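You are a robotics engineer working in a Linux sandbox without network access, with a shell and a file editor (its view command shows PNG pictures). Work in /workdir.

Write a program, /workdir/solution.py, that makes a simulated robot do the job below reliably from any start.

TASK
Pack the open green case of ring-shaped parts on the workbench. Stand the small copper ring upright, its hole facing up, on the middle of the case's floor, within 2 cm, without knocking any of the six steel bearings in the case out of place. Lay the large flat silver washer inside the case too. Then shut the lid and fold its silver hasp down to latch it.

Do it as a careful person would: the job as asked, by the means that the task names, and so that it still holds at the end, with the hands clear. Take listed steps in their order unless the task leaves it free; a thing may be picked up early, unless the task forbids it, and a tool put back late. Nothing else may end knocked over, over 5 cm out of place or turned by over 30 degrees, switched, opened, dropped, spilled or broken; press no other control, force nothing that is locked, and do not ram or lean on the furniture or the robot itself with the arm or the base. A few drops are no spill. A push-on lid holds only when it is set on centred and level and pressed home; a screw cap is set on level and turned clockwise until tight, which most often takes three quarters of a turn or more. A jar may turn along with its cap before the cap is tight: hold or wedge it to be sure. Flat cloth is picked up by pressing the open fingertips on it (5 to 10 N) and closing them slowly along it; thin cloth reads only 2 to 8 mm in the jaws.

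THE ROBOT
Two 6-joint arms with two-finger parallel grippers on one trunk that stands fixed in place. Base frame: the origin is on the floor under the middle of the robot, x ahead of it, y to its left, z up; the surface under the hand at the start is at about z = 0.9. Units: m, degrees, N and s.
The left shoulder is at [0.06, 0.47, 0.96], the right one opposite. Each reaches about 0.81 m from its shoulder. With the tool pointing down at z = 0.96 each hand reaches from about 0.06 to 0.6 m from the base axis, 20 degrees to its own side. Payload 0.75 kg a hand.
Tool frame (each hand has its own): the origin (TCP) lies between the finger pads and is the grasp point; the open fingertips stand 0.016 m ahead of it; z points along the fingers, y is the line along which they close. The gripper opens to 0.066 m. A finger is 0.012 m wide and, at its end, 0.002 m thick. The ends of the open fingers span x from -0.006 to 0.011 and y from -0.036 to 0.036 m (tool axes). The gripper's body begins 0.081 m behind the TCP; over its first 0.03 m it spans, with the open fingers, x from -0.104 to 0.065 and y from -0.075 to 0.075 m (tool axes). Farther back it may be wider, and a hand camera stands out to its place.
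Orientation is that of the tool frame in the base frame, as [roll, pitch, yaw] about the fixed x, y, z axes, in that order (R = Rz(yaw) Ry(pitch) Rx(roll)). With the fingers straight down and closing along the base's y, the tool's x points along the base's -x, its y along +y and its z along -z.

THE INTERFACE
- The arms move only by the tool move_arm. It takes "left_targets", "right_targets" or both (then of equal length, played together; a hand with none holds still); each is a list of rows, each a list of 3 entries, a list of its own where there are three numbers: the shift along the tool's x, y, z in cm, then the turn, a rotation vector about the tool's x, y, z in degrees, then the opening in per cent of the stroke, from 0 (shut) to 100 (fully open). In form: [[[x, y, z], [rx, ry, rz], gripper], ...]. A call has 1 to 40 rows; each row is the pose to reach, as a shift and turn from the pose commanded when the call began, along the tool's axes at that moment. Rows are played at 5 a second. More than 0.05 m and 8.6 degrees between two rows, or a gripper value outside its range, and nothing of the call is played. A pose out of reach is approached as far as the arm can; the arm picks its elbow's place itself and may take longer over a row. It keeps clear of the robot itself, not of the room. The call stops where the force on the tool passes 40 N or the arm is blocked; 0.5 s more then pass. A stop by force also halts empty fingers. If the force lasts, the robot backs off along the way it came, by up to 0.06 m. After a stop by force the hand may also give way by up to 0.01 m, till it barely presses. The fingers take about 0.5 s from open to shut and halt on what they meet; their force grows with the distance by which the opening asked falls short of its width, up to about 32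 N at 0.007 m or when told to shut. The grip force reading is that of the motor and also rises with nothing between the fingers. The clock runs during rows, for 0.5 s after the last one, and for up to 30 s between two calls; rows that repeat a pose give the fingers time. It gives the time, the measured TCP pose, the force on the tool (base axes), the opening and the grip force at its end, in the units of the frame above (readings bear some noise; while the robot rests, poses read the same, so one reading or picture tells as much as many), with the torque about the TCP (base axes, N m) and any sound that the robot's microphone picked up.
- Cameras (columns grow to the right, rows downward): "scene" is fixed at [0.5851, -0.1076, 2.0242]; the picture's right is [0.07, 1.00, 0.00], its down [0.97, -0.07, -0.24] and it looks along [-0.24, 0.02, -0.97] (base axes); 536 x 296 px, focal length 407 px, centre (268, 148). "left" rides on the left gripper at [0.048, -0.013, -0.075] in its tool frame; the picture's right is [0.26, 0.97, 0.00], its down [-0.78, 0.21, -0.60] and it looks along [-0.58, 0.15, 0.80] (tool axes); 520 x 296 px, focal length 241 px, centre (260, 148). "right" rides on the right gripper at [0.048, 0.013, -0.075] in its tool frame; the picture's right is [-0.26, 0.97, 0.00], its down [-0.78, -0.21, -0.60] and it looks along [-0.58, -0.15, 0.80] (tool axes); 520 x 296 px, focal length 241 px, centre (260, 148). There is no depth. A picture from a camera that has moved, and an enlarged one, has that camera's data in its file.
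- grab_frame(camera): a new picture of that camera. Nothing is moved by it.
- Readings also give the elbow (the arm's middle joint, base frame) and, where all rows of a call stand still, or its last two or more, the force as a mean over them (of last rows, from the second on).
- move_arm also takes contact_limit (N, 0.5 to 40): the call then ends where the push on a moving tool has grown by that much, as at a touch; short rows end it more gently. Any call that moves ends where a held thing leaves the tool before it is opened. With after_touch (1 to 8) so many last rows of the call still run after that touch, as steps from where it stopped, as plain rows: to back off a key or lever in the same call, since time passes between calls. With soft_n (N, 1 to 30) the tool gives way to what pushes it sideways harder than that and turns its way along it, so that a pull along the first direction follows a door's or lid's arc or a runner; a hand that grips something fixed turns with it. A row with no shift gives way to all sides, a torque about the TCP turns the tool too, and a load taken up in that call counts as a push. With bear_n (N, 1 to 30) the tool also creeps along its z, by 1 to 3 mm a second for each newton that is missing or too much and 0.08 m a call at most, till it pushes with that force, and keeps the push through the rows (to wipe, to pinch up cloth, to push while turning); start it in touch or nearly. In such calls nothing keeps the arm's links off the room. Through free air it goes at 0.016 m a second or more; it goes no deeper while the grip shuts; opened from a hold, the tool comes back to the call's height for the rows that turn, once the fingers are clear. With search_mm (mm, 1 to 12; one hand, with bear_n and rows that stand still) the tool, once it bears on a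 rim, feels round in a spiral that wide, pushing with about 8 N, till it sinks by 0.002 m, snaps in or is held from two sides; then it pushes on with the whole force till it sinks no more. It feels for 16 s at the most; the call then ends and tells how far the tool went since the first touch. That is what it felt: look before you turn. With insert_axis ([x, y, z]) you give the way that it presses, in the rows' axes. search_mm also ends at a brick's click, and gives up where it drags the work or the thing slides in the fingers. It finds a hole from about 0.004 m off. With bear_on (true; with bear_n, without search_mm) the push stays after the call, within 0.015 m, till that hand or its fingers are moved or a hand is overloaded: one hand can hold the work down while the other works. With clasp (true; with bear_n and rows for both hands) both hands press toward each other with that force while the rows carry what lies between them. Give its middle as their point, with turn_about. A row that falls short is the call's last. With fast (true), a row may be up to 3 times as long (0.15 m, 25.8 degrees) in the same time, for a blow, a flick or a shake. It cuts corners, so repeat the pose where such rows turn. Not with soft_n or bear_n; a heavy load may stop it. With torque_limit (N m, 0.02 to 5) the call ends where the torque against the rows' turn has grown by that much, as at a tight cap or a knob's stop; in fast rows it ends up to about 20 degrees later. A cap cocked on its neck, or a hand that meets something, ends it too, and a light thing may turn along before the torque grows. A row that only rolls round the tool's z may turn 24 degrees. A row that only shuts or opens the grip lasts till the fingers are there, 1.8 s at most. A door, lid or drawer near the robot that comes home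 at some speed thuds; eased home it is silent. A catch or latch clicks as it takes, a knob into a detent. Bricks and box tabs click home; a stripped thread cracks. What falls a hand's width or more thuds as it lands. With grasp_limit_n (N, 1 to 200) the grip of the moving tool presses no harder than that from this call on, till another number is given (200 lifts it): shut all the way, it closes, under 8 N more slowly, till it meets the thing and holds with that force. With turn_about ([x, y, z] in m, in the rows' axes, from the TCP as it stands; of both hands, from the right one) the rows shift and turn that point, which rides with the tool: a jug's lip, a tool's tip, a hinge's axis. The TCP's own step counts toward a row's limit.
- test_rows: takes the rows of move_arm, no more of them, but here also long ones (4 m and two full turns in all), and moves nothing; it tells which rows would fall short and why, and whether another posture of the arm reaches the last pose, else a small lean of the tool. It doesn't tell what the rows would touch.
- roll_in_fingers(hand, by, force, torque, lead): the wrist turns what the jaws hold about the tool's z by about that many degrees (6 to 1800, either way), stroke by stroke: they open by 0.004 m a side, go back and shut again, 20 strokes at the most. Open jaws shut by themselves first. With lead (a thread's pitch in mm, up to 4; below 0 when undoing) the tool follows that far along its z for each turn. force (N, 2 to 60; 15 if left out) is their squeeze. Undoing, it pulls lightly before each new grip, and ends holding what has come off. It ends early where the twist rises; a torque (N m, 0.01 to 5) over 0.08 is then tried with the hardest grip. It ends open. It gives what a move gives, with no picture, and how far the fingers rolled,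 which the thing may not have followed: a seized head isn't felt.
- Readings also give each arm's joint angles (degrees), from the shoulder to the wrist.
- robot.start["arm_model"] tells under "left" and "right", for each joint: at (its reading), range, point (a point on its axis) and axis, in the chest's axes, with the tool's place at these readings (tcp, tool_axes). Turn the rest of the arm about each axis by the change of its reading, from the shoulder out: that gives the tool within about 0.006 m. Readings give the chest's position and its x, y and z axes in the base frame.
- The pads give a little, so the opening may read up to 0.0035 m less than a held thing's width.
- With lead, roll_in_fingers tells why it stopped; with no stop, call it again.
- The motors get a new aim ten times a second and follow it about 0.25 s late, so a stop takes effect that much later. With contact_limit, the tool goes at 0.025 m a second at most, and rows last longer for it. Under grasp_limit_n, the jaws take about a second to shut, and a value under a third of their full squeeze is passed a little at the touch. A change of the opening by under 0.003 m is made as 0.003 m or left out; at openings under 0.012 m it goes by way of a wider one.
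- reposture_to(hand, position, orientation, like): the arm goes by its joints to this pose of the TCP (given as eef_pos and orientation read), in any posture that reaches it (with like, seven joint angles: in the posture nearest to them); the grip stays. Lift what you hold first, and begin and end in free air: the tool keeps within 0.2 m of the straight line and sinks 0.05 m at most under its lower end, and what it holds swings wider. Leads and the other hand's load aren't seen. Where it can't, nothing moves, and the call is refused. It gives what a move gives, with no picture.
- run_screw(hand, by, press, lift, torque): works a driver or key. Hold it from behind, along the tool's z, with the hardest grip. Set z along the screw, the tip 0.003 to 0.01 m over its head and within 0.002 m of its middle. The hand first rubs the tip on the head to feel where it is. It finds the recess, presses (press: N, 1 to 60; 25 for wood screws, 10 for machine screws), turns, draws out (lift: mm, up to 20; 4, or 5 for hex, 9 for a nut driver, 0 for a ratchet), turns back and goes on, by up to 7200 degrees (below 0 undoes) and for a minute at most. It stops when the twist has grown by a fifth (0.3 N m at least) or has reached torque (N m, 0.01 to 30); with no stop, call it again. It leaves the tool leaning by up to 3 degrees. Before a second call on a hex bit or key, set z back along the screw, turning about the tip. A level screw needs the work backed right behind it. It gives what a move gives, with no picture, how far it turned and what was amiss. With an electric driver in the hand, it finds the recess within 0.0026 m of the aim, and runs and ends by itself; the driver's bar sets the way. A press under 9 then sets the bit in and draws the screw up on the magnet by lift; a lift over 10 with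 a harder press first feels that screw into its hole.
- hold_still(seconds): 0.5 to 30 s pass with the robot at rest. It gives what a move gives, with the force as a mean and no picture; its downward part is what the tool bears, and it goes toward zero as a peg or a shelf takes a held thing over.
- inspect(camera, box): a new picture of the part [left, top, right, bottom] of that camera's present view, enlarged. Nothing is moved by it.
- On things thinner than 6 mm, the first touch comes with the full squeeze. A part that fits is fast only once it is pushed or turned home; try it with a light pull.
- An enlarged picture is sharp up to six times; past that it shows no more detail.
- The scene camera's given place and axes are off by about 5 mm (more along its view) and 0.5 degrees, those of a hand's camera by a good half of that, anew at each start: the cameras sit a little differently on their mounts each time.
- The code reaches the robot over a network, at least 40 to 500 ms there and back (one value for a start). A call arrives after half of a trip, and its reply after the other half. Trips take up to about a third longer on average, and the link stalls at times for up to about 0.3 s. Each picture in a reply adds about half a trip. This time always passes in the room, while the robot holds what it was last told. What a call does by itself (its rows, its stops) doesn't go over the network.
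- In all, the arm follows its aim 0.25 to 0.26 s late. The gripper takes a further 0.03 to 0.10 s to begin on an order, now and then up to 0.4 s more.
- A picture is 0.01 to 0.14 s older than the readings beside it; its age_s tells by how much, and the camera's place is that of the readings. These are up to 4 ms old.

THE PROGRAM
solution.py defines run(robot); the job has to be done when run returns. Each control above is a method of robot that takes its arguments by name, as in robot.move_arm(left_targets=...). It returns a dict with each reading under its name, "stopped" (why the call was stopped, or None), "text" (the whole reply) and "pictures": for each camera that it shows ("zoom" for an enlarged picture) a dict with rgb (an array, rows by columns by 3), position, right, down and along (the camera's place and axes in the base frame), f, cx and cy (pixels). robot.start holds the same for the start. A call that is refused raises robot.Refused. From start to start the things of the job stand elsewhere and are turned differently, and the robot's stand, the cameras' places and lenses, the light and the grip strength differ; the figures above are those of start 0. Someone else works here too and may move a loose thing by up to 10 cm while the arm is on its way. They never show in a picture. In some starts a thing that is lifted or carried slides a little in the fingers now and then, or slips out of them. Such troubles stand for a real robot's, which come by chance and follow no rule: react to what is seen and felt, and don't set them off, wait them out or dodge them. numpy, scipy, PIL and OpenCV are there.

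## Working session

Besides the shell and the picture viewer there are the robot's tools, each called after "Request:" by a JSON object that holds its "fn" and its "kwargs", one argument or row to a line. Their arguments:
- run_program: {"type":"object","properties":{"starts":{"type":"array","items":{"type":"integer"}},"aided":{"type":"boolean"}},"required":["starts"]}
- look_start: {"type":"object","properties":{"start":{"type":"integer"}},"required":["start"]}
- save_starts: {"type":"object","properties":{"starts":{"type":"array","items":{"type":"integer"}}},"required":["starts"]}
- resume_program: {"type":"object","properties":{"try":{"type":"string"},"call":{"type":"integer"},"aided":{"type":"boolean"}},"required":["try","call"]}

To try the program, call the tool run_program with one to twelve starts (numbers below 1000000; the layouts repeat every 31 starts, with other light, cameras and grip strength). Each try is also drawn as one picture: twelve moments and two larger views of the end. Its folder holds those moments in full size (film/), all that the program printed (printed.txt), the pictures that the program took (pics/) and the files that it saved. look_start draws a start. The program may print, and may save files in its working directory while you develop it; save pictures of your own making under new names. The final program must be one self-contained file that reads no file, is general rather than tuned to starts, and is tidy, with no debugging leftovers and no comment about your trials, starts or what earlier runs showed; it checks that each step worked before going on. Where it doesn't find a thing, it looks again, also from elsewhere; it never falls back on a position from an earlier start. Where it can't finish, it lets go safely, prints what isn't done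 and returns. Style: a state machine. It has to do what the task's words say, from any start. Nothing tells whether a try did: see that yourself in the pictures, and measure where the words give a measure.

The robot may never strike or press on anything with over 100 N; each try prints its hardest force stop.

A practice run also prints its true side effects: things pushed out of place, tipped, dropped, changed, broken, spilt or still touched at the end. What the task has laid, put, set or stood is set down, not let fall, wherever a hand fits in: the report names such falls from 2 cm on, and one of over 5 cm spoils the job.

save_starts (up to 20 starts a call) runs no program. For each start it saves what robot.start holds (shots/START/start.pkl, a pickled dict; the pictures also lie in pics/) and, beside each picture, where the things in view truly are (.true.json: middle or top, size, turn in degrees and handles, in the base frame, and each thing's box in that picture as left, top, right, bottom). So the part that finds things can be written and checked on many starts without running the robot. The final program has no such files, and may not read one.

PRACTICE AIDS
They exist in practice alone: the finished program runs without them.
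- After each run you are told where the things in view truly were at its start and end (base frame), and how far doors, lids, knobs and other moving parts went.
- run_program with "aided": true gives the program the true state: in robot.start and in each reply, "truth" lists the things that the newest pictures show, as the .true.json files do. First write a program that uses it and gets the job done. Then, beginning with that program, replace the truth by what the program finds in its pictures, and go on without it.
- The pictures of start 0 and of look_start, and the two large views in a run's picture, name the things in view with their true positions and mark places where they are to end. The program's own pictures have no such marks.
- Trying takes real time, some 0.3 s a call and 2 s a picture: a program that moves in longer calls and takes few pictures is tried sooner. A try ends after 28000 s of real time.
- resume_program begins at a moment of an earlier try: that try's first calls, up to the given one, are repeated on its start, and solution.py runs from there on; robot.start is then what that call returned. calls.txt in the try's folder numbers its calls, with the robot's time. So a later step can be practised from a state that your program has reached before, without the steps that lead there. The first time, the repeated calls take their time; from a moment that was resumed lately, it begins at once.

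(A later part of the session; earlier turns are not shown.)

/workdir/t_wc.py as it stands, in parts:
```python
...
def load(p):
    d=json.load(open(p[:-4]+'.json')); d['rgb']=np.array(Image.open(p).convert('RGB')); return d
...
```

```bash
cd /workdir && cat src/a_head.py src/c2_find.py
```

```text
"""Pack the bearing case: stand the copper ring in it, add the washer, shut the lid, latch the hasp.

All places are kept in the frame of a top view of the bench that is stitched from the scene camera.
Each hand finds its true pose in that frame by matching its own camera against the wood's grain.
"""
from dataclasses import dataclass

import cv2
import numpy as np
from scipy.optimize import least_squares
from scipy.spatial.transform import Rotation as Rot

UP = np.array([0.0, 0.0, 1.0])
BENCH_Z = 0.9
WORK_AREA = (0.25, -0.56), (0.70, 0.62)
WOOD_RED, WOOD_YELLOW = 0.10, 0.22
SCENE_DOUBT = 0.009, 0.009, 0.006  # the scene camera's tilt (rad) and height (m)
OUTLINE_INSET = 0.65  # px by which a patch's outline lies inside the thing's edge

# The parts (m).
RING_R, RING_H = 0.010, 0.016
WASHER_R, WASHER_H = 0.018, 0.002
BEARING_R, BEARING_H, BEARING_COUNT = 0.011, 0.007, 6
CASE_X, CASE_Y, CASE_H, CASE_WALL = 0.085, 0.130, 0.048, 0.007
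FLOOR_Z = BENCH_Z + 0.005
LID_T = 0.012
HASP_PIVOT = np.array([-0.088, 0.0, BENCH_Z + 0.057])
HASP_LENGTH = 0.030
HASP_OPEN, HASP_FLUSH = 80, 5.5

# The hand (m, tool axes).
STROKE = 0.066
TIP = np.array([0.0032, 0.0, 0.016])
TIP_HALF = 0.0048
WRIST_BACK = 0.2
TIP_SKIN = 0.002
WRIST_REACH = 0.585
CARRY_Z = BENCH_Z + 0.086
PRESS = 0.006
TOUCH_N = 7


def unit(v):
    return v / np.linalg.norm(v)


def apart(a, b):
    """Level distance."""
    return np.linalg.norm((a - b)[..., :2], axis=-1)


def turn(axis, degrees):
    return Rot.from_euler(axis, degrees, degrees=True).as_matrix()


def rotvec(R):
    return Rot.from_matrix(R).as_rotvec()


def rotmat(v):
    return Rot.from_rotvec(v).as_matrix()


def tool_axes(heading, lean):
    """Tool with level jaws; its fingers point down and, by lean, along heading (the tool's -x)."""
    return turn("z", heading) @ turn("y", 180 - lean)


def pointing(fingers, ahead):
    """Tool whose fingers point the given way, with its -x as near to ahead as may be."""
    z = unit(np.array(fingers, float))
    x = unit((z @ ahead) * z - ahead)
    return np.stack([x, np.cross(z, x), z], 1)


def box(xs, ys, zs):
    return np.array([(x, y, z) for x in xs for y in ys for z in zs], float)


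def grow(mask, size):
    return cv2.dilate(mask.astype(np.uint8), np.ones((size, size), np.uint8)) > 0


def without_specks(mask, size):
    return cv2.morphologyEx(mask.astype(np.uint8), cv2.MORPH_OPEN, np.ones((size, size), np.uint8)) > 0


class Part:
    """The ring or the washer: the place under its middle and, for a ring that lies, its axis' heading.

    A sighting with a clarity under 1 may be of something else.
    """

    def __init__(self, foot, lying=None, clarity=0.0):
        self.foot, self.lying, self.clarity = np.array(foot, float), lying, clarity


def on_bench(points, back_margin=0.0):
    low, high = WORK_AREA[0], np.subtract(WORK_AREA[1], (back_margin, 0))
    return np.all((points[..., :2] > low) & (points[..., :2] < high), -1)


def spokes(count=24):
    angles = np.arange(count) * 2 * np.pi / count
    return np.stack([np.cos(angles), np.sin(angles)], 1)


def shifted(image, cells):
    return np.roll(image, -np.round(cells).astype(int), (0, 1))


def tube(middle, axes, radius, length):
    """A cylinder along the last of the axes."""
    rim = radius * spokes(16) @ axes[:, :2].T
    return np.vstack([middle + rim + end * length / 2 * axes[:, 2] for end in (-1, 1)])


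def ring_solid(part):
    if part.lying is None:
        return tube(part.foot + UP * RING_H / 2, np.eye(3), RING_R, RING_H)
    return tube(part.foot + UP * RING_R, turn("z", part.lying) @ turn("y", 90), RING_R, RING_H)


def standing_ring(view, light, foot):
    """The ring near foot whose bright rim and dark hole face up, or None."""
    cell, half = 0.0005, 62
    above = view.on_level(view.pixels(foot + UP * RING_H / 2), foot[2] + RING_H / 2)
    grid = level_grid(above - half * cell, (2 * half + 1,) * 2, foot[2] + RING_H, cell)
    top = view.sample(light, grid)
    step = [shifted(top, u * 0.89 * RING_R / cell) - shifted(top, u * 0.64 * RING_R / cell) for u in spokes()]
    score = (np.percentile(step, 15, axis=0) + np.mean(step, 0))[25:-25, 25:-25] / 2
    i, j = np.unravel_index(np.argmax(score), score.shape)
    return Part(grid[i + 25, j + 25] - UP * RING_H, clarity=score[i, j] / 0.15) if score[i, j] > 0.3 else None


def lying_ring(view, light, patch, ground):
    """The ring on its side that fills the patch, or None. Its axis runs along the streaks of light on it."""
    hull = cv2.convexHull(np.argwhere(patch)[:, ::-1].astype(np.int32))
    filled = cv2.fillConvexPoly(np.zeros(patch.shape, np.uint8), hull, 1) > 0
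    middle = view.on_level(np.argwhere(filled).mean(0)[::-1], ground + RING_R)
    along, around = np.meshgrid(np.linspace(-0.3, 0.3, 7) * RING_H, np.linspace(-0.9, 0.9, 13))
    best, best_score = None, 0.0
    for heading in range(0, 180, 5):
        axis = turn("z", heading)[:, 0]
        across = unit(np.cross(axis, view.pos - middle))
        barrel = np.stack([along, RING_R * np.sin(around), RING_R * np.cos(around)], -1)
        shade = view.sample(light, middle + barrel @ np.stack([axis, across, np.cross(across, axis)]))
        ring = Part(middle - UP * RING_R, heading)
        model = view.cover([ring_solid(ring)])
        overlap = (model & filled).sum() / (model | filled).sum()
        score = overlap - 0.5 * shade.std(1).mean() / (shade.std() + 0.03)
        if overlap > 0.6 and score > best_score:
            best, best_score = Part(ring.foot, heading, 2 * overlap), score
    return best


def find_rings(view, hidden, case):
    """All copper patches of the ring's size and shape."""
    light, red, yellow = tones(cv2.GaussianBlur(view.rgb, (0, 0), 0.6))
    wood = ~hidden & (red > 0) & (yellow > 0.05)
    redder = red - (np.median(red[wood]) if wood.mean() > 0.1 else 0.15)
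    copper = (redder > 0.2) & (yellow < 1.6 * red) & ~hidden
    per_mm = 0.001 * view.f / (view.pos[2] - BENCH_Z)
    count, labels, stats, centres = cv2.connectedComponentsWithStats(grow(copper, 3 + 2 * int(per_mm)).astype(np.uint8))
    rings = []
    for label in range(1, count):
        foot = view.on_level(centres[label], BENCH_Z + RING_H / 2)
        foot = view.on_level(centres[label], case.ground(foot) + RING_H / 2) - UP * RING_H / 2
        width = 2 * RING_R * view.f / np.linalg.norm(view.pos - foot)
        if not (on_bench(foot, 0.06) and 8 < width and 0.6 * width < stats[label, 2:4].max() < 2 * width + 3):
            continue
        patch = copper & (labels == label)
        ring = standing_ring(view, light, foot)
        if ring is None or np.mean(grow(view.cover([ring_solid(ring)]), 3 + int(width / 8))[patch]) < 0.85:
            whole = not grow(patch, 5)[hidden].any() and view.shows(foot, 0.6 * width)
            ring = lying_ring(view, light, patch, foot[2]) if whole and redder[patch].max() > 0.35 else None
        if ring is not None:
            rings.append(ring)
    return rings


class Edges:
    """The edges of light and colour on a level grid of millimetres."""

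    def __init__(self, view, grid, valid):
        light, self.red, yellow = (view.sample(tone, grid) for tone in tones(cv2.GaussianBlur(view.rgb, (0, 0), 0.7)))
        di, dj = np.gradient(np.stack([light, 2.5 * self.red, 1.5 * yellow], -1), axis=(0, 1))
        weight = ~grow(~valid, 3)
        self.even, self.mixed, self.total = (cv2.GaussianBlur(t.sum(-1) * weight, (0, 0), 0.8)
                                             for t in (di * di - dj * dj, 2 * di * dj, di * di + dj * dj))

    def circle(self, radius):
        """For each spoke, the strength of the edge that runs round every cell at that radius."""
        radial = [shifted((c * c - s * s) * self.even + 2 * c * s * self.mixed, 1000 * radius * np.array([c, s]))
                  for c, s in spokes()]
        return np.sqrt(np.maximum(radial, 0))


def in_sight(view, hidden, grid):
    return view.shows(grid) & (view.sample(hidden.astype(np.float32), grid) < 0.01)


def find_washers(view, hidden, case, around, level, radius):
    """Plain discs of the washer's size with a hole, within radius of around; the clearest first.

    A faint one has to be grey. A clear one may mirror the colour of what stands beside it.
    """
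    half = int(1000 * radius) + 20
    grid = level_grid(around - half / 1000, (2 * half + 1,) * 2, level + WASHER_H)
    valid = in_sight(view, hidden, grid) & on_bench(grid)
    if valid.sum() < 1000:
        return []
    (i0, j0), (i1, j1) = np.argwhere(valid).min(0), np.argwhere(valid).max(0) + 1
    grid, valid = grid[i0:i1, j0:j1], valid[i0:i1, j0:j1]
    edges = Edges(view, grid, valid)
    rim = np.sort(edges.circle(0.98 * WASHER_R), 0)[4:12].mean(0)
    face = np.sqrt(np.median([shifted(edges.total, 600 * WASHER_R * u) for u in spokes(12)], 0))
    score = 0.4 * rim / (face + 0.006) * valid
    washers = []
    for _ in range(4):
        i, j = np.unravel_index(np.argmax(score), score.shape)
        if score[i, j] < 0.48:
            break
        distance = apart(grid, grid[i, j])
        holed = np.sqrt(edges.total[distance < 0.005].mean()) > 1.8 * (face[i, j] + 0.006)
        grey = abs(np.median(edges.red[valid & (distance < WASHER_R - 0.003)])) < 0.22
        if holed and (grey or score[i, j] > 1.2):
            top = view.on_level(view.pixels(grid[i, j]), case.ground(grid[i, j]) + WASHER_H)
            washers.append(Part(top - UP * WASHER_H, clarity=score[i, j]))
        score[distance < 2 * WASHER_R] = 0
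    return washers


def find_bearings(view, hidden, case):
    """Middles of the nested circles of a bearing's size on the case's floor, in the case's own axes."""
    local = level_grid((-CASE_X, -CASE_Y), (int(2000 * CASE_X), int(2000 * CASE_Y)), FLOOR_Z + BEARING_H)
    grid = case.world(local)
    over_wall = case.holds(view.on_level(view.pixels(grid), BENCH_Z + CASE_H))
    edges = Edges(view, grid, in_sight(view, hidden, grid) & case.holds(grid) & over_wall)
    rings = np.mean([edges.circle(share * BEARING_R) for share in (0.4, 0.6, 0.8, 1.0)], 0)
    score = np.sort(rings, 0)[2:10].mean(0) * case.holds(grid, 0.7 * BEARING_R)
    least, bearings = max(0.05, 0.25 * score.max()), []
    while score.max() > least:
        bearings.append(local[np.unravel_index(np.argmax(score), score.shape)])
        score[apart(local, bearings[-1]) < 2 * BEARING_R] = 0
    return bearings


def find_hasp(view, hidden, case):
    """The angle of a hasp that is nearly down, from its outline on the green wall; None if that does not fit."""
    light, red, _ = tones(cv2.GaussianBlur(view.rgb, (0, 0), 0.7))
    reach = grow(view.cover(case.hasp_solids(0)), 41) & ~hidden
    if reach.sum() < 1000:
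        return None
    wall = reach & (red <= np.median(red[reach]))
    metal = enlarge(np.minimum(red - np.median(red[wall]) - 0.28, light - np.median(light[wall]) + 0.3), 2) > 0
    count, labels = cv2.connectedComponents(without_specks(metal, 5).astype(np.uint8))
    patches = [labels == label for label in range(1, count) if reach[labels[::2, ::2] == label].all()]
    pixels = outline_of(max(patches, key=np.sum), 2)[::2] if patches else []
    if len(pixels) < 50:
        return None
    sideways = view.axes[:, :2]
    fit, miss = fit_outline(view, pixels, lambda p: [solid + sideways @ p[1:] for solid in case.hasp_solids(p[0])],
                            (5, 0, 0), np.array([5, 0.002, 0.002]), (8, 3, 1))
    return fit[0] if np.mean(miss < 1.5) > 0.7 else None


def find_clutter(bench):
    """Cells of the map that are neither wood nor the green case."""
    light, red, yellow = tones(cv2.GaussianBlur(bench.rgb, (0, 0), 1.2))
    known = bench.seen & on_bench(bench.grid) & ~grow(is_green(bench.rgb), 9)
    if not known.any():
        return known
    light, red, yellow = (tone - np.median(tone[known]) for tone in (light, red, yellow))
    odd = known & ((np.abs(red) > 0.17) | (yellow > 0.3) | (yellow < -0.2) & (light < -0.5))
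    _, labels, stats, _ = cv2.connectedComponentsWithStats(grow(odd, 5).astype(np.uint8))
    return odd & (stats[:, 2:4].max(1) > 22)[labels]
```

```bash
cd /workdir && cat src/e2_job.py
```

```text
# ---------------------------------------------------------------- the job

class GiveUp(Exception):
    """The job cannot be finished."""


class Job:
    """State machine. Each state looks whether its goal holds, works on it if not, and names the next state."""
    STEPS = {"survey": "survey the bench", "place_ring": "stand the ring in the case",
             "place_washer": "lay the washer in the case", "shut_lid": "shut the lid", "latch": "latch the hasp"}
    TRIES = {"survey": 2, "place_ring": 12, "place_washer": 10, "shut_lid": 8, "latch": 3}

    def __init__(self, robot):
        self.robot, self.bench = robot, BenchMap()
        self.left, self.right = self.arms = [Arm(robot, side, self.bench) for side in ("left", "right")]
        self.scene = Camera(robot, "scene")
        self.eye = self.scene.first
        self.case = self.case_seen = self.back = self.clutter = None
        self.stray_green, self.lid_guided = 100, False
        self.bearings, self.bearings_in_view, self.misses = [], 0, []
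        self.parts, self.slipped = {}, set()
        self.tries = dict.fromkeys(self.TRIES, 0)

    def run(self):
        state = "survey"
        try:
            while state is not None:
                self.tries[state] += 1
                if self.tries[state] > self.TRIES[state]:
                    raise GiveUp("it did not work in several tries")
                try:
                    state = getattr(self, state)()
                except (self.robot.Refused, ValueError, cv2.error) as trouble:
                    print(f"Trying again to {self.STEPS[state]}: {trouble}")
                    self.let_go()
        except GiveUp as reason:
            self.let_go()
            steps = list(self.STEPS.values())
            print(f"Not done ({reason}): " + ", ".join(steps[steps.index(self.STEPS[state]):]))
        else:
            print("Done: the ring and the washer are in the case, the lid is shut and the hasp is latched.")

    # ------------------------------------------------------------ states

    def survey(self):
        for arm in self.arms:
            self.park(arm)
        self.level_scene_camera()
        tiles = list(self.tiles())
        for view, hidden in tiles:
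            self.bench.add(view, hidden)
        self.bench.finish()
        self.clutter = find_clutter(self.bench)
        self.locate_case()
        self.back = self.case.middle[0] + CASE_X + 0.015
        for kind in (RING, WASHER):
            self.note(kind, self.likeliest(kind, tiles))
        for arm in self.arms:
            self.align(arm)
        self.locate_bearings()
        return "place_ring"

    def place_ring(self):
        ring = self.locate(RING)
        goal = self.case.world([0, 0, FLOOR_Z])
        if ring.lying is None and apart(ring.foot, goal) < 0.012:
            return "place_washer"
        self.transfer(RING, goal)
        return "place_ring"

    def place_washer(self):
        """A washer that slipped and fell in by the wall is taken up again and laid, as long as tries are left."""
        washer = self.locate(WASHER)
        choosy = WASHER in self.slipped and self.tries["place_washer"] < self.TRIES["place_washer"] - 2
        if not self.case.holds(washer.foot, 0.045 if choosy else 0.0):
            self.transfer(WASHER, self.washer_spot())
            return "place_washer"
        ring = self.locate(RING)
        if ring.lying is not None or apart(ring.foot, self.case.middle) > 0.015:
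            return "place_ring"
        unseen = self.bearings_in_view - self.bearings_in_place()
        if unseen > 0:
            print(f"{unseen} of the bearings are no longer seen in their places.")
        return "shut_lid"

    def shut_lid(self):
        self.locate_case()
        if self.lid_is_shut():
            return "latch"
        packed = self.parts_in_place()
        slant = self.reach_lid(self.right)
        disturbed = self.tries["shut_lid"] == 1 and self.parts_in_place() < packed
        if slant is not None and not disturbed:
            self.lid_guided = True
            self.lower_lid(self.right, slant)
        self.park(self.right)
        return "place_ring" if disturbed else "shut_lid"

    def latch(self):
        self.locate_case(shut=True)
        latched = self.hold_lid(self.right) and self.press_hasp_home(self.left, self.right)
        self.left.adrift |= not latched
        self.right.ease_off()
        self.let_go()
        return None if latched else "shut_lid"

    # ------------------------------------------------------------ looking

    def zoom(self, middle, times):
        """An enlarged picture of the scene camera, and what the arms hide of it."""
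        size = np.array(self.eye.rgb.shape[1::-1])
        half = size / times / 2
        middle = np.clip(middle, half, size - half)
        frame = np.r_[middle - half, middle + half].round().astype(int).tolist()
        view = self.scene.zoom(frame)
        return view, view.cover(self.left.solids() + self.right.solids())

    def zoom_on(self, point, times):
        return self.zoom(self.eye.pixels(point), times)

    def tiles(self, times=2.75):
        """Overlapping enlarged pictures of all the bench that the scene camera shows."""
        size = np.array(self.eye.rgb.shape[1::-1])
        places = self.bench.grid[::10, ::10]
        wanted = self.eye.pixels(places[on_bench(places, 0.06)])
        for step in np.ndindex(3, 3):
            middle = size / times / 2 + np.array(step) * (size - size / times) / 2
            if np.all(np.abs(wanted - middle) < size / 6, 1).sum() > 5:
                yield self.zoom(middle, times)

    def hand_views(self, near):
        """Pictures of the bench and into the case through the hands, first from nearest to that point."""
        for arm in sorted(self.arms, key=lambda arm: apart(arm.shoulder, near)):
            side = np.sign(arm.shoulder[1])
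            places = [(x, side * y, lean) for x, lean in ((0.29, 0), (0.38, 15)) for y in (0.39, 0.22)] + [(0.29, 0, 5)]
            if self.case is not None:
                places.append((self.case.middle[0] - 0.07, self.case.middle[1] + 0.05 * side, 15))
            for x, y, lean in sorted(places, key=lambda place: apart(np.array(place), near)):
                arm.grip = STROKE
                if arm.move((np.array([x, y, BENCH_Z + 0.17]), tool_axes(0, lean))):
                    yield self.hand_look(arm)
            self.park(arm)

    @staticmethod
    def hand_look(arm):
        view = arm.look()
        return view, ~arm.unhidden(view)

    def locate_case(self, shut=False):
        """Find the case anew: near where it was, in the whole scene, else through the hands."""
        if self.case is not None and self.refit_case(shut):
            return
        self.case_seen = None
        whole = self.scene.grab()
        case = find_case(whole, whole.cover(self.left.solids() + self.right.solids()), shut)
        if case is None:
            case = next(filter(None, (find_case(*view, shut) for view in self.hand_views(np.zeros(3)))), None)
            self.let_go()
        if case is None:
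            raise GiveUp("the case was not found")
        self.case = case
        self.refit_case(shut)

    def level_scene_camera(self):
        """A small error in the camera's tilt stretches a slanting view; the case's known size shows it up."""
        self.locate_case()
        if self.case_seen is not None:
            self.scene.error += camera_error(*self.zoom_on(self.case_seen[0], 1.8), self.case)
            self.eye = self.scene.first

    def refit_case(self, shut=False):
        """Measure the case closely, near where it was. True if it is there."""
        point = self.case.world([0.02, 0, BENCH_Z + 0.06])
        view, hidden = self.zoom_on(point, 1.8)
        case = find_case(view, hidden, shut)
        if case is not None:
            covered = is_green(view.rgb) | view.cover(case.solids()) | hidden
            self.case, self.case_seen = case, (point, grow(covered, 5))
        return case is not None

    def case_has_moved(self):
        """True if new green shows outside the case's last outline. Each alarm raises the bar for the next."""
        if self.case_seen is None:
            return False
        point, before = self.case_seen
        view, hidden = self.zoom_on(point, 1.8)
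        new_green = without_specks(is_green(view.rgb) & ~before & ~hidden, 3).sum()
        moved = new_green > self.stray_green
        if moved:
            self.stray_green = 2 * new_green
        return moved

    def sightings(self, kind, view, hidden, near=None):
        """The parts of that kind in the picture; with near, only those close to that part."""
        if kind is RING:
            found = find_rings(view, hidden, self.case)
        elif near is None:
            found = find_washers(view, hidden, self.case, self.case.middle + BENCH_Z * UP, BENCH_Z, 0.7)
        else:
            found = find_washers(view, hidden, self.case, near.foot, near.foot[2], 0.03)
        return [part for part in found if near is None or apart(part.foot, near.foot) < 0.025]

    def misses_at(self, part):
        """Headings with which a hand has failed to take something at the part's place; NaN where none could try."""
        return [heading for foot, heading in self.misses if apart(part.foot, foot) < 0.012]

    def trust(self, part):
        """A sighting's clarity, less for each miss at its place."""
        return 0.0 if part is None else part.clarity / (1 + len(self.misses_at(part)) / 2)

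    def likeliest(self, kind, views):
        found = [part for view, hidden in views for part in self.sightings(kind, view, hidden)]
        for part in sorted(found, key=self.trust, reverse=True):
            confirmed = self.confirm(kind, part)
            if confirmed is not None:
                return confirmed
        return None

    def confirm(self, kind, part):
        """The part as the closest picture of the scene camera shows it, or None."""
        if not self.eye.shows(part.foot):
            return None
        return next(iter(self.sightings(kind, *self.zoom_on(part.foot, 6), near=part)), None)

    def note(self, kind, part):
        self.parts.pop(kind, None)
        if part is not None:
            self.parts[kind] = part

    def locate(self, kind):
        """Find the case and the part anew: where it was, else wherever it is now."""
        self.locate_case()
        last = self.parts.get(kind)
        part = None if last is None or self.misses_at(last) else self.confirm(kind, last)
        part = part or self.search(kind, last)
        if part is None:
            raise GiveUp(f"the {kind.name} was not found")
        self.note(kind, part)
        return part

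    def search(self, kind, last):
        """Look for the part all over the scene and, while there is doubt, through the hands."""
        part = self.likeliest(kind, self.tiles())
        near = last.foot if last is not None else self.right.shoulder if kind is RING else self.left.shoulder
        views = self.hand_views(near)
        while self.trust(part) < 1 and (view := next(views, None)):
            part = max([part] + self.sightings(kind, *view), key=self.trust)
        self.let_go()
        return part

    def parts_in_place(self):
        """How many of the parts the scene camera shows where they were last seen."""
        seen = [(part, self.confirm(kind, part)) for kind, part in self.parts.items()]
        return sum(now is not None and apart(now.foot, was.foot) < 0.008 for was, now in seen)

    def locate_bearings(self):
        """Find all the bearings. The hands look for the hidden ones, and line up on those that are known."""
        self.bearings = self.see_bearings()[:BEARING_COUNT]
        self.bearings_in_view = len(self.bearings)
        views = self.hand_views(self.case.middle)
        while len(self.bearings) < BEARING_COUNT and (view := next(views, None)):
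            found = find_bearings(*view, self.case)
            gaps = [known - seen for seen in found for known in self.bearings if apart(seen, known) < 3 * BEARING_R]
            shift = np.median(gaps, 0) if gaps else 0
            self.bearings += [seen + shift for seen in found
                              if all(apart(seen + shift, known) > 2 * BEARING_R for known in self.bearings)]
        self.let_go()

    def see_bearings(self):
        view, hidden = self.zoom_on(self.case.world([0, 0, FLOOR_Z]), 3)
        parts = [tube(part.foot + UP * kind.height / 2, np.eye(3), kind.radius + 0.003, kind.height + 0.004)
                 for kind, part in self.parts.items()]
        return find_bearings(view, hidden | view.cover(parts), self.case)

    def bearings_in_place(self):
        now = self.see_bearings()
        return sum(any(apart(was, bearing) < 0.008 for bearing in now) for was in self.bearings)

    def lid_is_shut(self):
        """True if the outline says so, or if the lid was guided down and now hides the ring and the bearings."""
        if self.case.lid < 30:
            return True
        return (self.lid_guided and self.confirm(RING, Part(self.case.world([0, 0, FLOOR_Z]))) is None
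                and self.bearings_in_place() <= self.bearings_in_view / 2)

    # ------------------------------------------------------------ moving about

    def travel(self, arm, pose):
        """Rise, and go to the pose by the lane in front of the open lid. A stop is tried again once."""
        lane = np.inf if self.case is None else self.case.middle[0] - 0.05
        for _ in range(2):
            gripping = arm.is_gripping
            high = overhead(arm.pose)
            way = [(np.r_[lane, p[1:]], R) for p, R in (high, pose) if p[0] > lane] + [pose]
            if high[0][2] - arm.pose[0][2] < 0.01 or arm.move(high, step=0.015):
                arm.anchor()
                if arm.move(*way, step=0.03):
                    return True
            if gripping and not arm.is_gripping:
                break
        return False

    def park(self, arm):
        if np.linalg.norm(arm.pose[0] - arm.rest[0]) > 0.05:
            self.travel(arm, arm.rest)

    def let_go(self):
        """Put whatever is held back where it was taken, and take both hands out of the way."""
        for arm in self.arms:
            try:
                if arm.is_gripping:
                    self.travel(arm, overhead(arm.taken_at))
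                    arm.move(raised(arm.taken_at, -PRESS), step=0.008)
                    arm.set_grip(arm.opening + 0.01)
                self.park(arm)
            except self.robot.Refused:
                print(f"The {arm.side} arm could not be taken back.")

    def align(self, arm):
        """Look at the bench beside the case till the hand knows its true pose."""
        for aside in (0.22, 0.12, 0.32, 0.0):
            p = np.array([0.3, self.case.middle[1] + np.sign(arm.shoulder[1]) * aside, BENCH_Z + 0.11])
            if self.travel(arm, (p, tool_axes(arm.bearing_of(p) / 2, 5))):
                arm.look()
            if arm.placed_at is not None:
                break
        self.park(arm)

    # ------------------------------------------------------------ the ring and the washer

    def bits(self, kind):
        """The small things that the hand must not touch while it moves a part of that kind."""
        bits = [(self.case.world(bearing), BEARING_R, FLOOR_Z + BEARING_H) for bearing in self.bearings]
        return bits + [(part.foot, other.radius, part.foot[2] + other.height)
                       for other, part in self.parts.items() if other is not kind]

    def washer_spot(self):
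        """The roomiest place on the case's long middle line, on the left arm's side if that is as good."""
        spots = self.case.world(level_grid((-0.004, -0.08), (5, 81), FLOOR_Z, 0.002).reshape(-1, 3))
        room = np.min([apart(spots, middle) - radius for middle, radius, _ in self.bits(WASHER)], 0)
        return spots[np.argmax(room - 0.05 * apart(spots, self.left.shoulder))]

    def transfer(self, kind, goal):
        """Move the part to the goal, or as far toward it as one arm can."""
        part = self.parts[kind]
        plan = Planner(self.arms, self.case, self.back, self.clutter, self.bits(kind), kind, part,
                       self.misses_at(part)).plan(goal)
        if plan is None:
            print(f"No hand gets at the {kind.name} without touching something else.")
            self.misses.append((part.foot, np.nan))
        elif not self.take(kind, part, plan):
            self.misses.append((part.foot, plan.take[0]))
        elif self.carry(kind, plan) and self.set_down(kind, part, plan):
            self.slipped.discard(kind)
            self.note(kind, Part(plan.goal))
        elif not kind.is_held(plan.arm):
            self.slipped.add(kind)
            print(f"The {kind.name} slipped out of the fingers.")
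        self.let_go()

    def take(self, kind, part, plan):
        """Come down on the part, looking on the way whether it is still there. True if the jaws hold it.

        In the case no grain shows, so there the goal moves with the place at which the hand sees the part.
        """
        arm, pose = plan.arm, kind.grasp(part.foot, *plan.take)
        arm.grip = opening = kind.opening(self.case.holds(part.foot))
        missed_before = bool(self.misses_at(part))
        if not self.travel(arm, overhead(pose)):
            return False
        arm.look()
        friction = 0.0
        for height in kind.hovers:
            if not arm.move(raised(pose, height), step=0.015):
                return False
            friction = max(friction, arm.upthrust)
            seen = self.sightings(kind, *self.hand_look(arm), near=part)
            if seen and (missed_before or apart(seen[0].foot, part.foot) < 0.008):
                pose = kind.grasp(seen[0].foot, *plan.take)
            elif not missed_before and (seen or height == kind.hovers[0]):
                return False
        if self.case.holds(part.foot):
            plan.goal = plan.gate = plan.goal + pose[0] - kind.grasp(part.foot, *plan.take)[0]
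        if not (arm.settle(*raised(pose, kind.hovers[-1]))
                and (arm.move(pose, step=0.004) if kind.gap else arm.touch_down(pose, friction))):
            return False
        arm.set_grip(0.0)
        arm.taken_at, held = arm.pose, kind.is_held(arm)
        if not held:
            arm.set_grip(opening)
        return held

    def carry(self, kind, plan):
        """Bring the part low over its goal; a goal in the case follows the case. True if the part is still held."""
        arm, inside = plan.arm, self.case.holds(plan.goal)
        local = self.case.local([plan.gate, plan.goal])
        for _ in range(3):
            if not self.travel(arm, overhead(kind.grasp(plan.gate, *plan.leave))):
                return False
            if not (inside and self.case_has_moved()):
                arm.look()
                way = np.linspace(plan.goal, plan.gate, len(plan.lifts)) + np.outer(plan.lifts, UP)
                poses = [kind.grasp(foot, *plan.leave) for foot in way[::-1]]
                return arm.move(*poses, step=0.015) and kind.is_held(arm)
            self.park(arm)
            self.refit_case()
            plan.gate, plan.goal = self.case.world(local)
        return False

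    def set_down(self, kind, part, plan):
        """Lower the part till it bears on the ground, and let go. True if it was held till then."""
        arm = plan.arm
        grip_height = arm.taken_at[0][2] - kind.grasp(part.foot, *plan.take)[0][2]
        pose = raised(kind.grasp(plan.goal, *plan.leave), grip_height)
        if not (arm.move(raised(pose, 0.014), step=0.012) and arm.settle(*raised(pose, 0.014), 0.003, 2)):
            return False
        arm.move(raised(pose, -PRESS), step=0.004)
        if arm.pose[0][2] > pose[0][2] + 0.012:
            return False
        held = kind.is_held(arm)
        arm.set_grip(kind.opening(True))
        return held

    # ------------------------------------------------------------ the lid and the hasp

    def astride(self, angle, slant, depth=0.028):
        """Pose with the lid's right edge between the jaws; they tip from slant to a wedge as the lid comes down."""
        hinge, axes = self.case.lid_frame(angle)
        outward, across, top = axes.T
        tip, sway = (np.radians(np.interp(angle, (15, 70, 110), ends)) for ends in ((28, 0, -slant), (20, 5, 0)))
        R = pointing(np.cos(tip) * across - np.sin(tip) * top - np.tan(sway) * outward, -outward)
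        return hinge + axes @ [0.135, -CASE_Y, LID_T / 2] - R @ (TIP - [0, 0, depth]), R

    def reach_lid(self, arm):
        """Bring the open jaws beside the lid's edge. Gives the slant that the reach calls for, or None."""
        slant = next((s for s in range(12, 40, 2) if arm.stretch(*self.astride(110, s)) < WRIST_REACH), 40)
        arm.grip = STROKE
        p, R = self.astride(self.case.lid, slant, -0.04)
        there = (arm.move((p + self.case.axes @ [-0.06, -0.03, 0.02], R), step=0.03) and arm.move((p, R))
                 and not self.case_has_moved() and arm.settle(p, R, 0.003, 2))
        return slant if there else None

    def lower_lid(self, arm, slant):
        """Guide the lid down between loose jaws, and draw the lower finger out over the rim.

        The arm's sag is read short of the end and made up for, as a finger on the rim would drag the case along.
        """
        loose, sag = 0.042, 0.0
        end = next(a for a in range(10, 45) if self.astride(a, slant)[0][2]
                   - tips_below(self.astride(a, slant)[1], loose) > BENCH_Z + CASE_H + 0.010)
        way = [self.astride(a, slant) for a in np.linspace(self.case.lid, end, 25)]
        if arm.move(way[0], step=0.015):
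            arm.grip = loose
            if arm.move(*way[1:-2], step=0.015):
                sag = way[-3][0][2] - arm.pose[0][2]
                arm.move(*[raised(pose, sag) for pose in way[-2:]], step=0.015)
        p, R = raised(arm.pose, sag)
        arm.move((p + self.case.axes @ [0, -0.05, 0.004], R), step=0.005)
        arm.move((p + self.case.axes @ [0, -0.08, 0.06], R))

    def hold_lid(self, arm):
        """Press the lid home with shut fingers and keep the case from sliding. True if the lid is down."""
        spot = self.case.world([0, -0.06, BENCH_Z + CASE_H + LID_T])
        heading = turn("z", arm.bearing_of(spot) + 10)[:, 0]
        for lean in np.radians(range(25, 56, 3)):
            R = pointing(np.sin(lean) * heading - np.cos(lean) * UP, self.case.axes[:, 0])
            pose = (np.r_[(spot - R @ TIP)[:2], spot[2] + tips_below(R, 0)], R)
            if arm.stretch(*raised(pose, 0.03)) < WRIST_REACH - 0.015:
                break
        arm.grip = 0.0
        if not arm.move(raised(pose, 0.06), step=0.03) or self.case_has_moved():
            return False
        arm.move(raised(pose, -0.004), step=0.008)
        arm.bear_down(21)
        return abs(arm.pose[0][2] - pose[0][2]) < 0.008

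    def at_hasp(self, angle, off):
        """Pose with the shut fingertips that far off the hasp's plate, when that stands at the angle."""
        ahead, left = self.case.axes.T[:2]
        R = pointing(0.4 * ahead - 0.2 * left - 0.9 * UP, ahead)
        edge = TIP + [np.interp(angle, (0, HASP_OPEN), (-0.004, 0.002)), 0, TIP_SKIN]
        return self.case.world(HASP_PIVOT + turn("y", angle) @ [-off, 0, -0.0205]) - R @ edge, R

    def hasp_angle(self, arm):
        """Look along the case's wall, where the hasp's slant shows. It counts as open unless it is seen down."""
        arm.grip = STROKE
        viewpoint = self.case.world(HASP_PIVOT + [-0.052, 0.08, 0.032])
        arm.move((viewpoint, turn("z", -48) @ self.at_hasp(0, 0)[1]), step=0.03)
        angle = find_hasp(*self.hand_look(arm), self.case)
        return HASP_OPEN if angle is None else angle

    def stroke_hasp(self, arm, overshoot):
        """Fold the hasp along its arc with shut fingertips, which aim that far beyond it. True if they got there."""
        arm.grip = 0.0
        if not arm.move(raised(self.at_hasp(0, 0.07), 0.055), step=0.03):
            return False
        arm.look()
        above = self.at_hasp(HASP_OPEN, 0.015)
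        if not (arm.move(raised(above, 0.02), above) and arm.settle(*self.at_hasp(HASP_OPEN, 0.012), 0.002, 2)):
            return False
        home, R = self.at_hasp(0, 0)
        ahead, swing = self.case.axes[:, 0], np.cross(UP, home - arm.shoulder)
        pressed = home + overshoot * swing / (swing @ ahead)
        arm.move(*[self.at_hasp(a, 0.002) for a in range(HASP_OPEN, -1, -16)], (pressed, R), step=0.003)
        self.case.middle += ahead * max(0, (arm.pose[0] - home) @ ahead)
        arm.move(self.at_hasp(0, 0.008), self.at_hasp(0, 0.04), step=0.008)
        return True

    def press_hasp_home(self, arm, holder):
        """Stroke ever harder, and once more after the hasp is seen flush, unless the case gives way first."""
        stood, angle, overshoot = self.case.middle.copy(), HASP_OPEN, 0.007
        while overshoot < 0.032:
            before, angle = angle, self.hasp_angle(arm) if self.stroke_hasp(arm, overshoot) else HASP_OPEN
            if apart(self.case.middle, stood) > 0.006:
                return min(before, angle) < 2 * HASP_FLUSH
            if max(before, angle) < HASP_FLUSH or not holder.is_bearing():
                break
            overshoot += 0.003 if angle < HASP_FLUSH else 0.0055
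        return angle < HASP_FLUSH


def run(robot):
    Job(robot).run()
```

```bash
cd /workdir && cat src/e1_plan.py; cat mont.py
```

```text
# ---------------------------------------------------------------- planning

@dataclass(frozen=True)
class Kind:
    """A kind of part: its size, the fingertips' height over its foot (at zero they press), and the
    heights over that from which the hand looks at it."""
    name: str
    radius: float
    height: float
    gap: float
    hovers: tuple

    def opening(self, tight):
        """The jaws' opening round the part: tight to let go of it, and to take it from among the bearings."""
        return 2 * self.radius + (0.009 if tight else 0.017)

    def is_held(self, arm):
        return -0.008 < arm.opening - 2 * self.radius < 0.003

    def grasp(self, foot, heading, lean):
        """Pose of the hand whose fingers close on such a part."""
        R = tool_axes(heading, lean)
        if self.gap > 0:
            pinch = TIP - [0, 0, 0.005]
        else:
            pinch = TIP + [0.7 * TIP_HALF * np.clip(lean / 15, -1, 1), 0, 0]
        p = foot - R @ pinch
        p[2] = foot[2] + self.gap + tips_below(R, 0)
        return p, R


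RING = Kind("ring", RING_R, RING_H, 0.002, (0.026,))
WASHER = Kind("washer", WASHER_R, WASHER_H, 0.0, (0.035, 0.012))


def tips_below(R, opening):
    """How far the lowest corner of the fingertips lies under the TCP."""
    return TIP_SKIN - min((finger @ R.T)[:, 2].min() for finger in finger_solids(opening, 0.03))


def raised(pose, height):
    return pose[0] + height * UP, pose[1]


def overhead(pose):
    """The pose at the height at which the fingers and their load clear the case's walls."""
    return raised(pose, max(0, CARRY_Z - pose[0][2]))


def hand_cloud(opening):
    """Points all over the hand (tool axes)."""
    cloud = []
    for solid in hand_solids(np.zeros(3), np.eye(3), opening):
        spacing = 0.006 if solid[:, 2].max() > 0 else 0.016
        a, b = solid[np.array(np.triu_indices(len(solid), 1))]
        points = (a + np.linspace(0, 1, 13)[:, None, None] * (b - a)).reshape(-1, 3)
        cloud += [solid, points[np.unique((points / spacing).round(), axis=0, return_index=True)[1]]]
    return np.vstack(cloud)


def off_prism(across, along):
    """Signed distance from a prism, given those from its sides and from its ends."""
    return np.hypot(np.maximum(across, 0), np.maximum(along, 0)) + np.minimum(np.maximum(across, along), 0)


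def off_rectangle(points, half):
    return off_prism(*(np.abs(points[:, :2]) - half).T)


def crowding(distances, wanted):
    """Cost of coming nearer than wanted, steep where things would touch."""
    nearest = distances.min()
    return 4 * max(0, 1 - nearest / wanted) ** 2 + 5000 * max(0, 0.003 - nearest)


@dataclass
class Plan:
    """How an arm takes a part and brings it by the gate to the goal.

    take and leave are heading and lean; lifts are the part's heights at even steps from the goal back to the gate.
    """
    cost: float
    arm: Arm
    take: tuple
    leave: tuple
    goal: np.ndarray
    gate: np.ndarray = None
    lifts: list = None


class Planner:
    """Chooses arm, heading and lean so that the hand keeps clear of the case and of what stands about."""
    LEANS = (-25, -15, 0, 10, 18, 25, 30, 35)
    HEADINGS = range(0, 360, 15)
    CLUTTER_H = 0.03
    COLLISION_COST = 30

    def __init__(self, arms, case, back, clutter, bits, kind, part, failed):
        """From back on the bench may be full of tools. bits are the small things as (middle, radius, top);
        failed are the headings with which the part was missed before."""
        self.arms, self.case, self.back, self.bits = arms, case, back, bits
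        self.kind, self.part, self.failed = kind, part, failed
        grid = level_grid(BenchMap.CORNER, BenchMap.SHAPE, BENCH_Z)
        free = ~clutter | (apart(grid, part.foot) < kind.radius + 0.01) | case.holds(grid)
        self.room = cv2.distanceTransform(free.astype(np.uint8), cv2.DIST_L2, 3) / 1000
        self.clouds = {"take": hand_cloud(kind.opening(case.holds(part.foot))), "leave": hand_cloud(kind.opening(True))}

    def off_walls(self, points):
        local = self.case.local(points)
        half = np.array([CASE_X, CASE_Y])
        across = np.maximum(off_rectangle(local, half), -off_rectangle(local, half - CASE_WALL))
        return off_prism(across, points[:, 2] - BENCH_Z - CASE_H)

    def off_lid(self, points):
        hinge, axes = self.case.lid_frame(self.case.lid)
        local = (points - hinge) @ axes - [CASE_X, 0, LID_T / 2]
        return off_prism(off_rectangle(local, (CASE_X, CASE_Y)), np.abs(local[:, 2]) - LID_T / 2)

    def off_small_things(self, points):
        cells = np.clip(((points[:, :2] - BenchMap.CORNER) * 1000).astype(int), 0, np.array(BenchMap.SHAPE) - 1)
        z = points[:, 2]
        distances = [off_prism(self.room[tuple(cells.T)], z - BENCH_Z - self.CLUTTER_H)]
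        distances += [off_prism(apart(points, middle) - radius, z - top) for middle, radius, top in self.bits]
        return np.min(distances, 0)

    def cost(self, arm, stage, foot, heading, lean):
        p, R = self.kind.grasp(foot, heading, lean)
        high = overhead((p, R))[0]
        stretch = arm.stretch(high, R)
        roll = abs((heading - arm.bearing_of(p - WRIST_BACK * R[:, 2]) + 180) % 360 - 180)
        if stretch > WRIST_REACH or stretch < 0.22 or roll > 160:
            return np.inf
        points = p + self.clouds[stage] @ R.T
        body = points[self.clouds[stage][:, 2] < -0.04]
        way = np.vstack([points] + [body + high - p - [back, 0, 0] for back in (0, 0.03, 0.06)])
        beyond = np.maximum(points[:, 0] - self.back, 0) * np.minimum(points[:, 2] - BENCH_Z, 0.15)
        repeats = sum(stage == "take" and np.cos(np.radians(heading - other)) > 0.8 for other in self.failed)
        return (crowding(self.off_walls(points), 0.018) + crowding(self.off_lid(way), 0.025)
                + crowding(self.off_small_things(points[points[:, 2] < BENCH_Z + 0.06]), 0.018)
                + crowding(body[:, 2] - foot[2], 0.025) + 2500 * beyond.max()
                + (max(0, stretch - 0.54) / 0.04) ** 2 + (roll / 130) ** 2 + (lean / 35) ** 2 + 2 * repeats)

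    def best(self, arm, stage, foot, lean, headings):
        """Cost and (heading, lean) of the best pose that the joints allow."""
        for cost, heading in sorted((self.cost(arm, stage, foot, heading, lean), heading) for heading in headings):
            if cost < np.inf and arm.chain.allows(*self.kind.grasp(foot, heading, lean)):
                return cost, (heading, lean)
        return np.inf, None

    def grips(self):
        """Headings and lean to take the part, lean to leave it, and a cost.

        A ring that lies is tipped upright between the two leans, or else only brought into the open.
        """
        if self.part.lying is None:
            return [(self.HEADINGS, lean, lean, 0) for lean in self.LEANS]
        square = self.part.lying + np.arange(0, 360, 90)
        return ([(square[::2], lean, lean - np.sign(lean) * 66, 0) for lean in (-35, -28, 28, 35)]
                + [(square, lean, lean, 8) for lean in self.LEANS])

    def carry(self, goal):
        """The best way for one arm to move the part to the goal; None if each would run into something."""
        plans = []
        for arm in self.arms:
            for headings, lean, final_lean, extra in self.grips():
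                first, take = self.best(arm, "take", self.part.foot, lean, headings)
                if take is not None:
                    second, leave = self.best(arm, "leave", goal, final_lean, self.HEADINGS)
                    plans.append(Plan(first + second + extra, arm, take, leave, goal))
        return min((p for p in plans if p.cost < self.COLLISION_COST), key=lambda p: p.cost, default=None)

    def open_spot(self):
        """A free place on the bench beside the case that both arms reach well, near the part."""
        spots = level_grid((0.30, -0.3), (8, 31), BENCH_Z, 0.02).reshape(-1, 3)
        room = np.min([self.off_walls(spots), self.off_lid(spots + 0.1 * UP), self.off_small_things(spots)], 0)
        far = np.max([apart(spots, arm.shoulder) for arm in self.arms], 0)
        cost = 30 * np.maximum(0.065 - room, 0) + 10 * np.maximum(far - 0.56, 0) + apart(spots, self.part.foot)
        return spots[np.argmin(cost + 10 * self.case.holds(spots))]

    def gate(self, plan):
        """The place outside the case's wall from which the part gets to its goal without passing over anything."""
        def cost(gate):
            way = np.linspace(gate, plan.goal, 20)
            room = min((apart(way, middle).min() - radius for middle, radius, _ in self.bits), default=1)
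            stretch = plan.arm.stretch(*overhead(self.kind.grasp(gate, *plan.leave)))
            length = apart(self.part.foot, gate) + apart(gate, plan.goal)
            return length + 20 * max(0, 0.022 - room) + 50 * max(0, stretch - WRIST_REACH + 0.01)

        if self.case.holds(self.part.foot) or not self.case.holds(plan.goal):
            return plan.goal
        front, side = CASE_X + self.kind.radius, CASE_Y + self.kind.radius
        gates = [(0, -side), (0, side)] + [(-front, y) for y in np.linspace(-0.14, 0.14, 29)]
        return min((self.case.world([x, y, FLOOR_Z]) for x, y in gates), key=cost)

    def lifts(self, plan):
        """The least heights at which the hand and its load keep clear of things, from the goal back to the gate."""
        p, R = self.kind.grasp(plan.goal, *plan.leave)
        load = tube(plan.goal + UP * self.kind.height / 2, np.eye(3), self.kind.radius, self.kind.height)
        points = np.vstack([p + self.clouds["leave"] @ R.T, load])

        def room(shift):
            return min(off(points + shift).min() for off in (self.off_walls, self.off_lid, self.off_small_things))

        lifts, lift = [], 0.018
        for shift in np.linspace(np.zeros(3), plan.gate - plan.goal, int(apart(plan.gate, plan.goal) / 0.012) + 1):
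            while p[2] + lift < CARRY_Z and room(shift + lift * UP) < 0.014:
                lift += 0.003
            lifts.append(lift)
        return lifts

    def plan(self, goal):
        """Straight to the goal if one arm does that well, else to a place where the other arm takes over."""
        plan = self.carry(goal) if self.part.lying is None else None
        spot = self.open_spot()
        if plan is None or plan.cost > 9 and apart(spot, self.part.foot) > 0.03:
            relay = self.carry(spot)
            if plan is None or relay is not None and relay.cost + 6 < plan.cost:
                plan = relay
        if plan is not None:
            plan.gate = self.gate(plan)
            plan.lifts = self.lifts(plan)
        return plan

import pickle,numpy as np,cv2
from PIL import Image
for k in range(3):
    ims=[]
    for s in range(k*12,k*12+12):
        if s>30: ims.append(np.zeros((296,536,3),np.uint8)); continue
        d=pickle.load(open(f'shots/{s}/start.pkl','rb'))
        im=d['pictures']['scene']['rgb'].copy()
        cv2.putText(im,str(s),(5,20),0,0.7,(255,255,0),2)
        ims.append(im)
    Image.fromarray(np.vstack([np.hstack(ims[i:i+3]) for i in range(0,12,3)])).save(f'my/mont{k}.png')
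```

```bash
cd /workdir && python - <<'E'
import json,glob
for s in (1,32,63):
    for f in sorted(glob.glob(f'shots/{s}/pics/*true.json')):
        d=json.load(open(f))
        L=d if isinstance(d,list) else d.get('things',d)
        for t in L:
            if 'ferrule' in str(t): print(s,f[-25:],t)
E
cat src/b_cam.py | head -120; sed -n 1,60p runs/053_start265516/calls.txt | tr '\n' ';'
```

```text
# ---------------------------------------------------------------- pictures

class View:
    """A picture with its pinhole camera."""

    def __init__(self, rgb, pos, axes, f, centre):
        self.rgb, self.pos, self.axes, self.f, self.centre = rgb, pos, axes, f, centre

    @classmethod
    def of(cls, pic):
        axes = Rot.from_matrix(np.stack([pic["right"], pic["down"], pic["along"]], 1)).as_matrix()
        centre = np.array([pic["cx"], pic["cy"]]) - 0.5
        return cls(np.asarray(pic["rgb"], np.uint8), np.array(pic["position"], float), axes, pic["f"], centre)

    def placed(self, pos, axes):
        return View(self.rgb, pos, axes, self.f, self.centre)

    def corrected(self, error):
        """The view with its camera tilted about x and y, and raised."""
        return self.placed(self.pos + error[2] * UP, rotmat([error[0], error[1], 0]) @ self.axes)

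    def pixels(self, points):
        q = (np.asarray(points, float) - self.pos) @ self.axes
        return self.centre + self.f * q[..., :2] / np.maximum(q[..., 2:], 1e-3)

    def on_level(self, pixels, z):
        q = (np.asarray(pixels, float) - self.centre) / self.f
        ray = np.concatenate([q, np.ones_like(q[..., :1])], -1) @ self.axes.T
        return self.pos + ray * (z - self.pos[2]) / np.minimum(ray[..., 2:], -1e-3)

    def shows(self, points, margin=1):
        uv = self.pixels(points)
        return np.all((uv >= margin) & (uv <= np.array(self.rgb.shape[1::-1]) - 1 - margin), -1)

    def sample(self, image, points):
        uv = np.clip(self.pixels(points), -1e4, 1e4).astype(np.float32)
        return cv2.remap(image, uv[..., 0], uv[..., 1], cv2.INTER_LINEAR, borderMode=cv2.BORDER_REPLICATE)

    def cover(self, solids):
        """Mask of the pixels that the convex solids hide."""
        mask = np.zeros(self.rgb.shape[:2], np.uint8)
        for solid in solids:
            uv = np.clip(self.pixels(solid), -5000, 5000).round().astype(np.int32)
            cv2.fillConvexPoly(mask, cv2.convexHull(uv), 1)
        return mask > 0


def level_grid(corner, shape, z, cell=0.001):
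    i, j = np.meshgrid(np.arange(shape[0]), np.arange(shape[1]), indexing="ij")
    return np.stack([corner[0] + i * cell, corner[1] + j * cell, np.full(i.shape, z)], -1)


def tones(rgb):
    """Log brightness, red over green and green over blue."""
    r, g, b = np.moveaxis(np.log(rgb.astype(np.float32) + 8), -1, 0)
    return (r + g + b) / 3, r - g, g - b


class Camera:
    """One of the robot's cameras. The wood in its first picture tells its colour cast, which is taken out."""

    def __init__(self, robot, name):
        self.robot, self.name, self.error = robot, name, np.zeros(3)
        view = View.of(robot.start["pictures"][name])
        grid = level_grid(WORK_AREA[0], (32, 118), BENCH_Z, 0.01)
        light, red, yellow = (view.sample(tone, grid) for tone in tones(cv2.GaussianBlur(view.rgb, (0, 0), 1)))
        wood, cast = view.shows(grid) & (red > -0.1), np.zeros(3)
        if wood.sum() > 100:
            wood &= light >= np.percentile(light[wood], 30)
            cast[::2] = np.median(red[wood]) - WOOD_RED, WOOD_YELLOW - np.median(yellow[wood])
        knees = 200 * np.exp(-cast.clip(-0.22, 0.22))
        self.curves = np.round([np.interp(range(256), (0, 200, 255), (0, k, 255)) for k in knees]).astype(np.uint8)

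    @property
    def first(self):
        return self.view(self.robot.start["pictures"][self.name])

    def view(self, picture):
        view = View.of(picture).corrected(self.error)
        view.rgb = self.curves[np.arange(3), view.rgb]
        return view

    def grab(self):
        return self.view(self.robot.grab_frame(camera=self.name)["pictures"][self.name])

    def zoom(self, frame):
        return self.view(self.robot.inspect(camera=self.name, box=frame)["pictures"]["zoom"])


def is_green(rgb):
    _, red, yellow = tones(cv2.GaussianBlur(rgb, (0, 0), 0.7))
    return (red < -0.15) & (yellow > 0.3 * red + 0.05)


def outside_by(view, solids, pixels):
    """Signed distance of the pixels from the joint outline of convex solids."""
    distances = []
    for solid in solids:
        uv = view.pixels(solid)
        hull = uv[cv2.convexHull(uv.astype(np.float32), returnPoints=False)[:, 0]]
        edge = np.roll(hull, -1, 0) - hull
        normal = edge[:, ::-1] * [1, -1] / np.maximum(np.linalg.norm(edge, axis=1, keepdims=True), 1e-9)
        distances.append((pixels @ normal.T - (hull * normal).sum(1)).max(1))
    return np.min(distances, 0)


def fit_outline(view, pixels, solids_of, guess, steps, slacks):
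    """Parameters at which the solids' outline runs through the pixels, and the misses left."""
    x = np.array(guess, float) / steps
    for slack in slacks:
        fit = least_squares(lambda p: outside_by(view, solids_of(p * steps), pixels), x,
                            loss="cauchy", f_scale=slack, max_nfev=25)
        x = fit.x
    return x * steps, np.abs(fit.fun)


def outline_of(mask, fine=1):
    """Outer border of a mask that is fine times the picture's size, without the picture's frame."""
    contours, _ = cv2.findContours(mask.astype(np.uint8), cv2.RETR_EXTERNAL, cv2.CHAIN_APPROX_NONE)
    if not contours:
1 1.8 s move_arm;2 3.5 s move_arm;3 3.8 s grab_frame;4 4.2 s inspect;5 4.7 s inspect;6 5.1 s inspect;7 5.5 s inspect;8 5.9 s inspect;9 6.3 s inspect;10 6.7 s inspect;11 7.1 s inspect;12 7.5 s inspect;13 8.7 s inspect;14 9.1 s inspect;15 12.4 s inspect;16 16.1 s move_arm;17 16.4 s grab_frame;18 20.5 s move_arm;19 23.3 s move_arm;20 23.6 s grab_frame;21 27.0 s move_arm;22 27.3 s inspect;23 27.7 s inspect;24 28.2 s inspect;25 32.8 s move_arm;26 33.0 s grab_frame;27 35.0 s move_arm;28 35.2 s grab_frame;29 37.1 s move_arm;30 41.3 s move_arm;31 41.6 s inspect;32 42.0 s inspect;33 42.4 s inspect;34 42.8 s inspect;35 43.2 s inspect;36 43.7 s inspect;37 44.1 s inspect;38 44.5 s inspect;39 48.2 s move_arm;40 48.4 s grab_frame;41 52.2 s move_arm;42 52.8 s inspect;43 53.2 s inspect;44 53.6 s inspect;45 54.0 s inspect;46 54.4 s inspect;47 54.8 s inspect;48 55.2 s inspect;49 55.6 s inspect;50 59.3 s move_arm;51 59.6 s grab_frame;52 63.4 s move_arm;53 63.9 s inspect;54 64.4 s inspect;55 64.8 s inspect;56 65.2 s inspect;57 65.6 s inspect;58 66.0 s inspect;59 66.4 s inspect;60 66.8 s inspect;
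```

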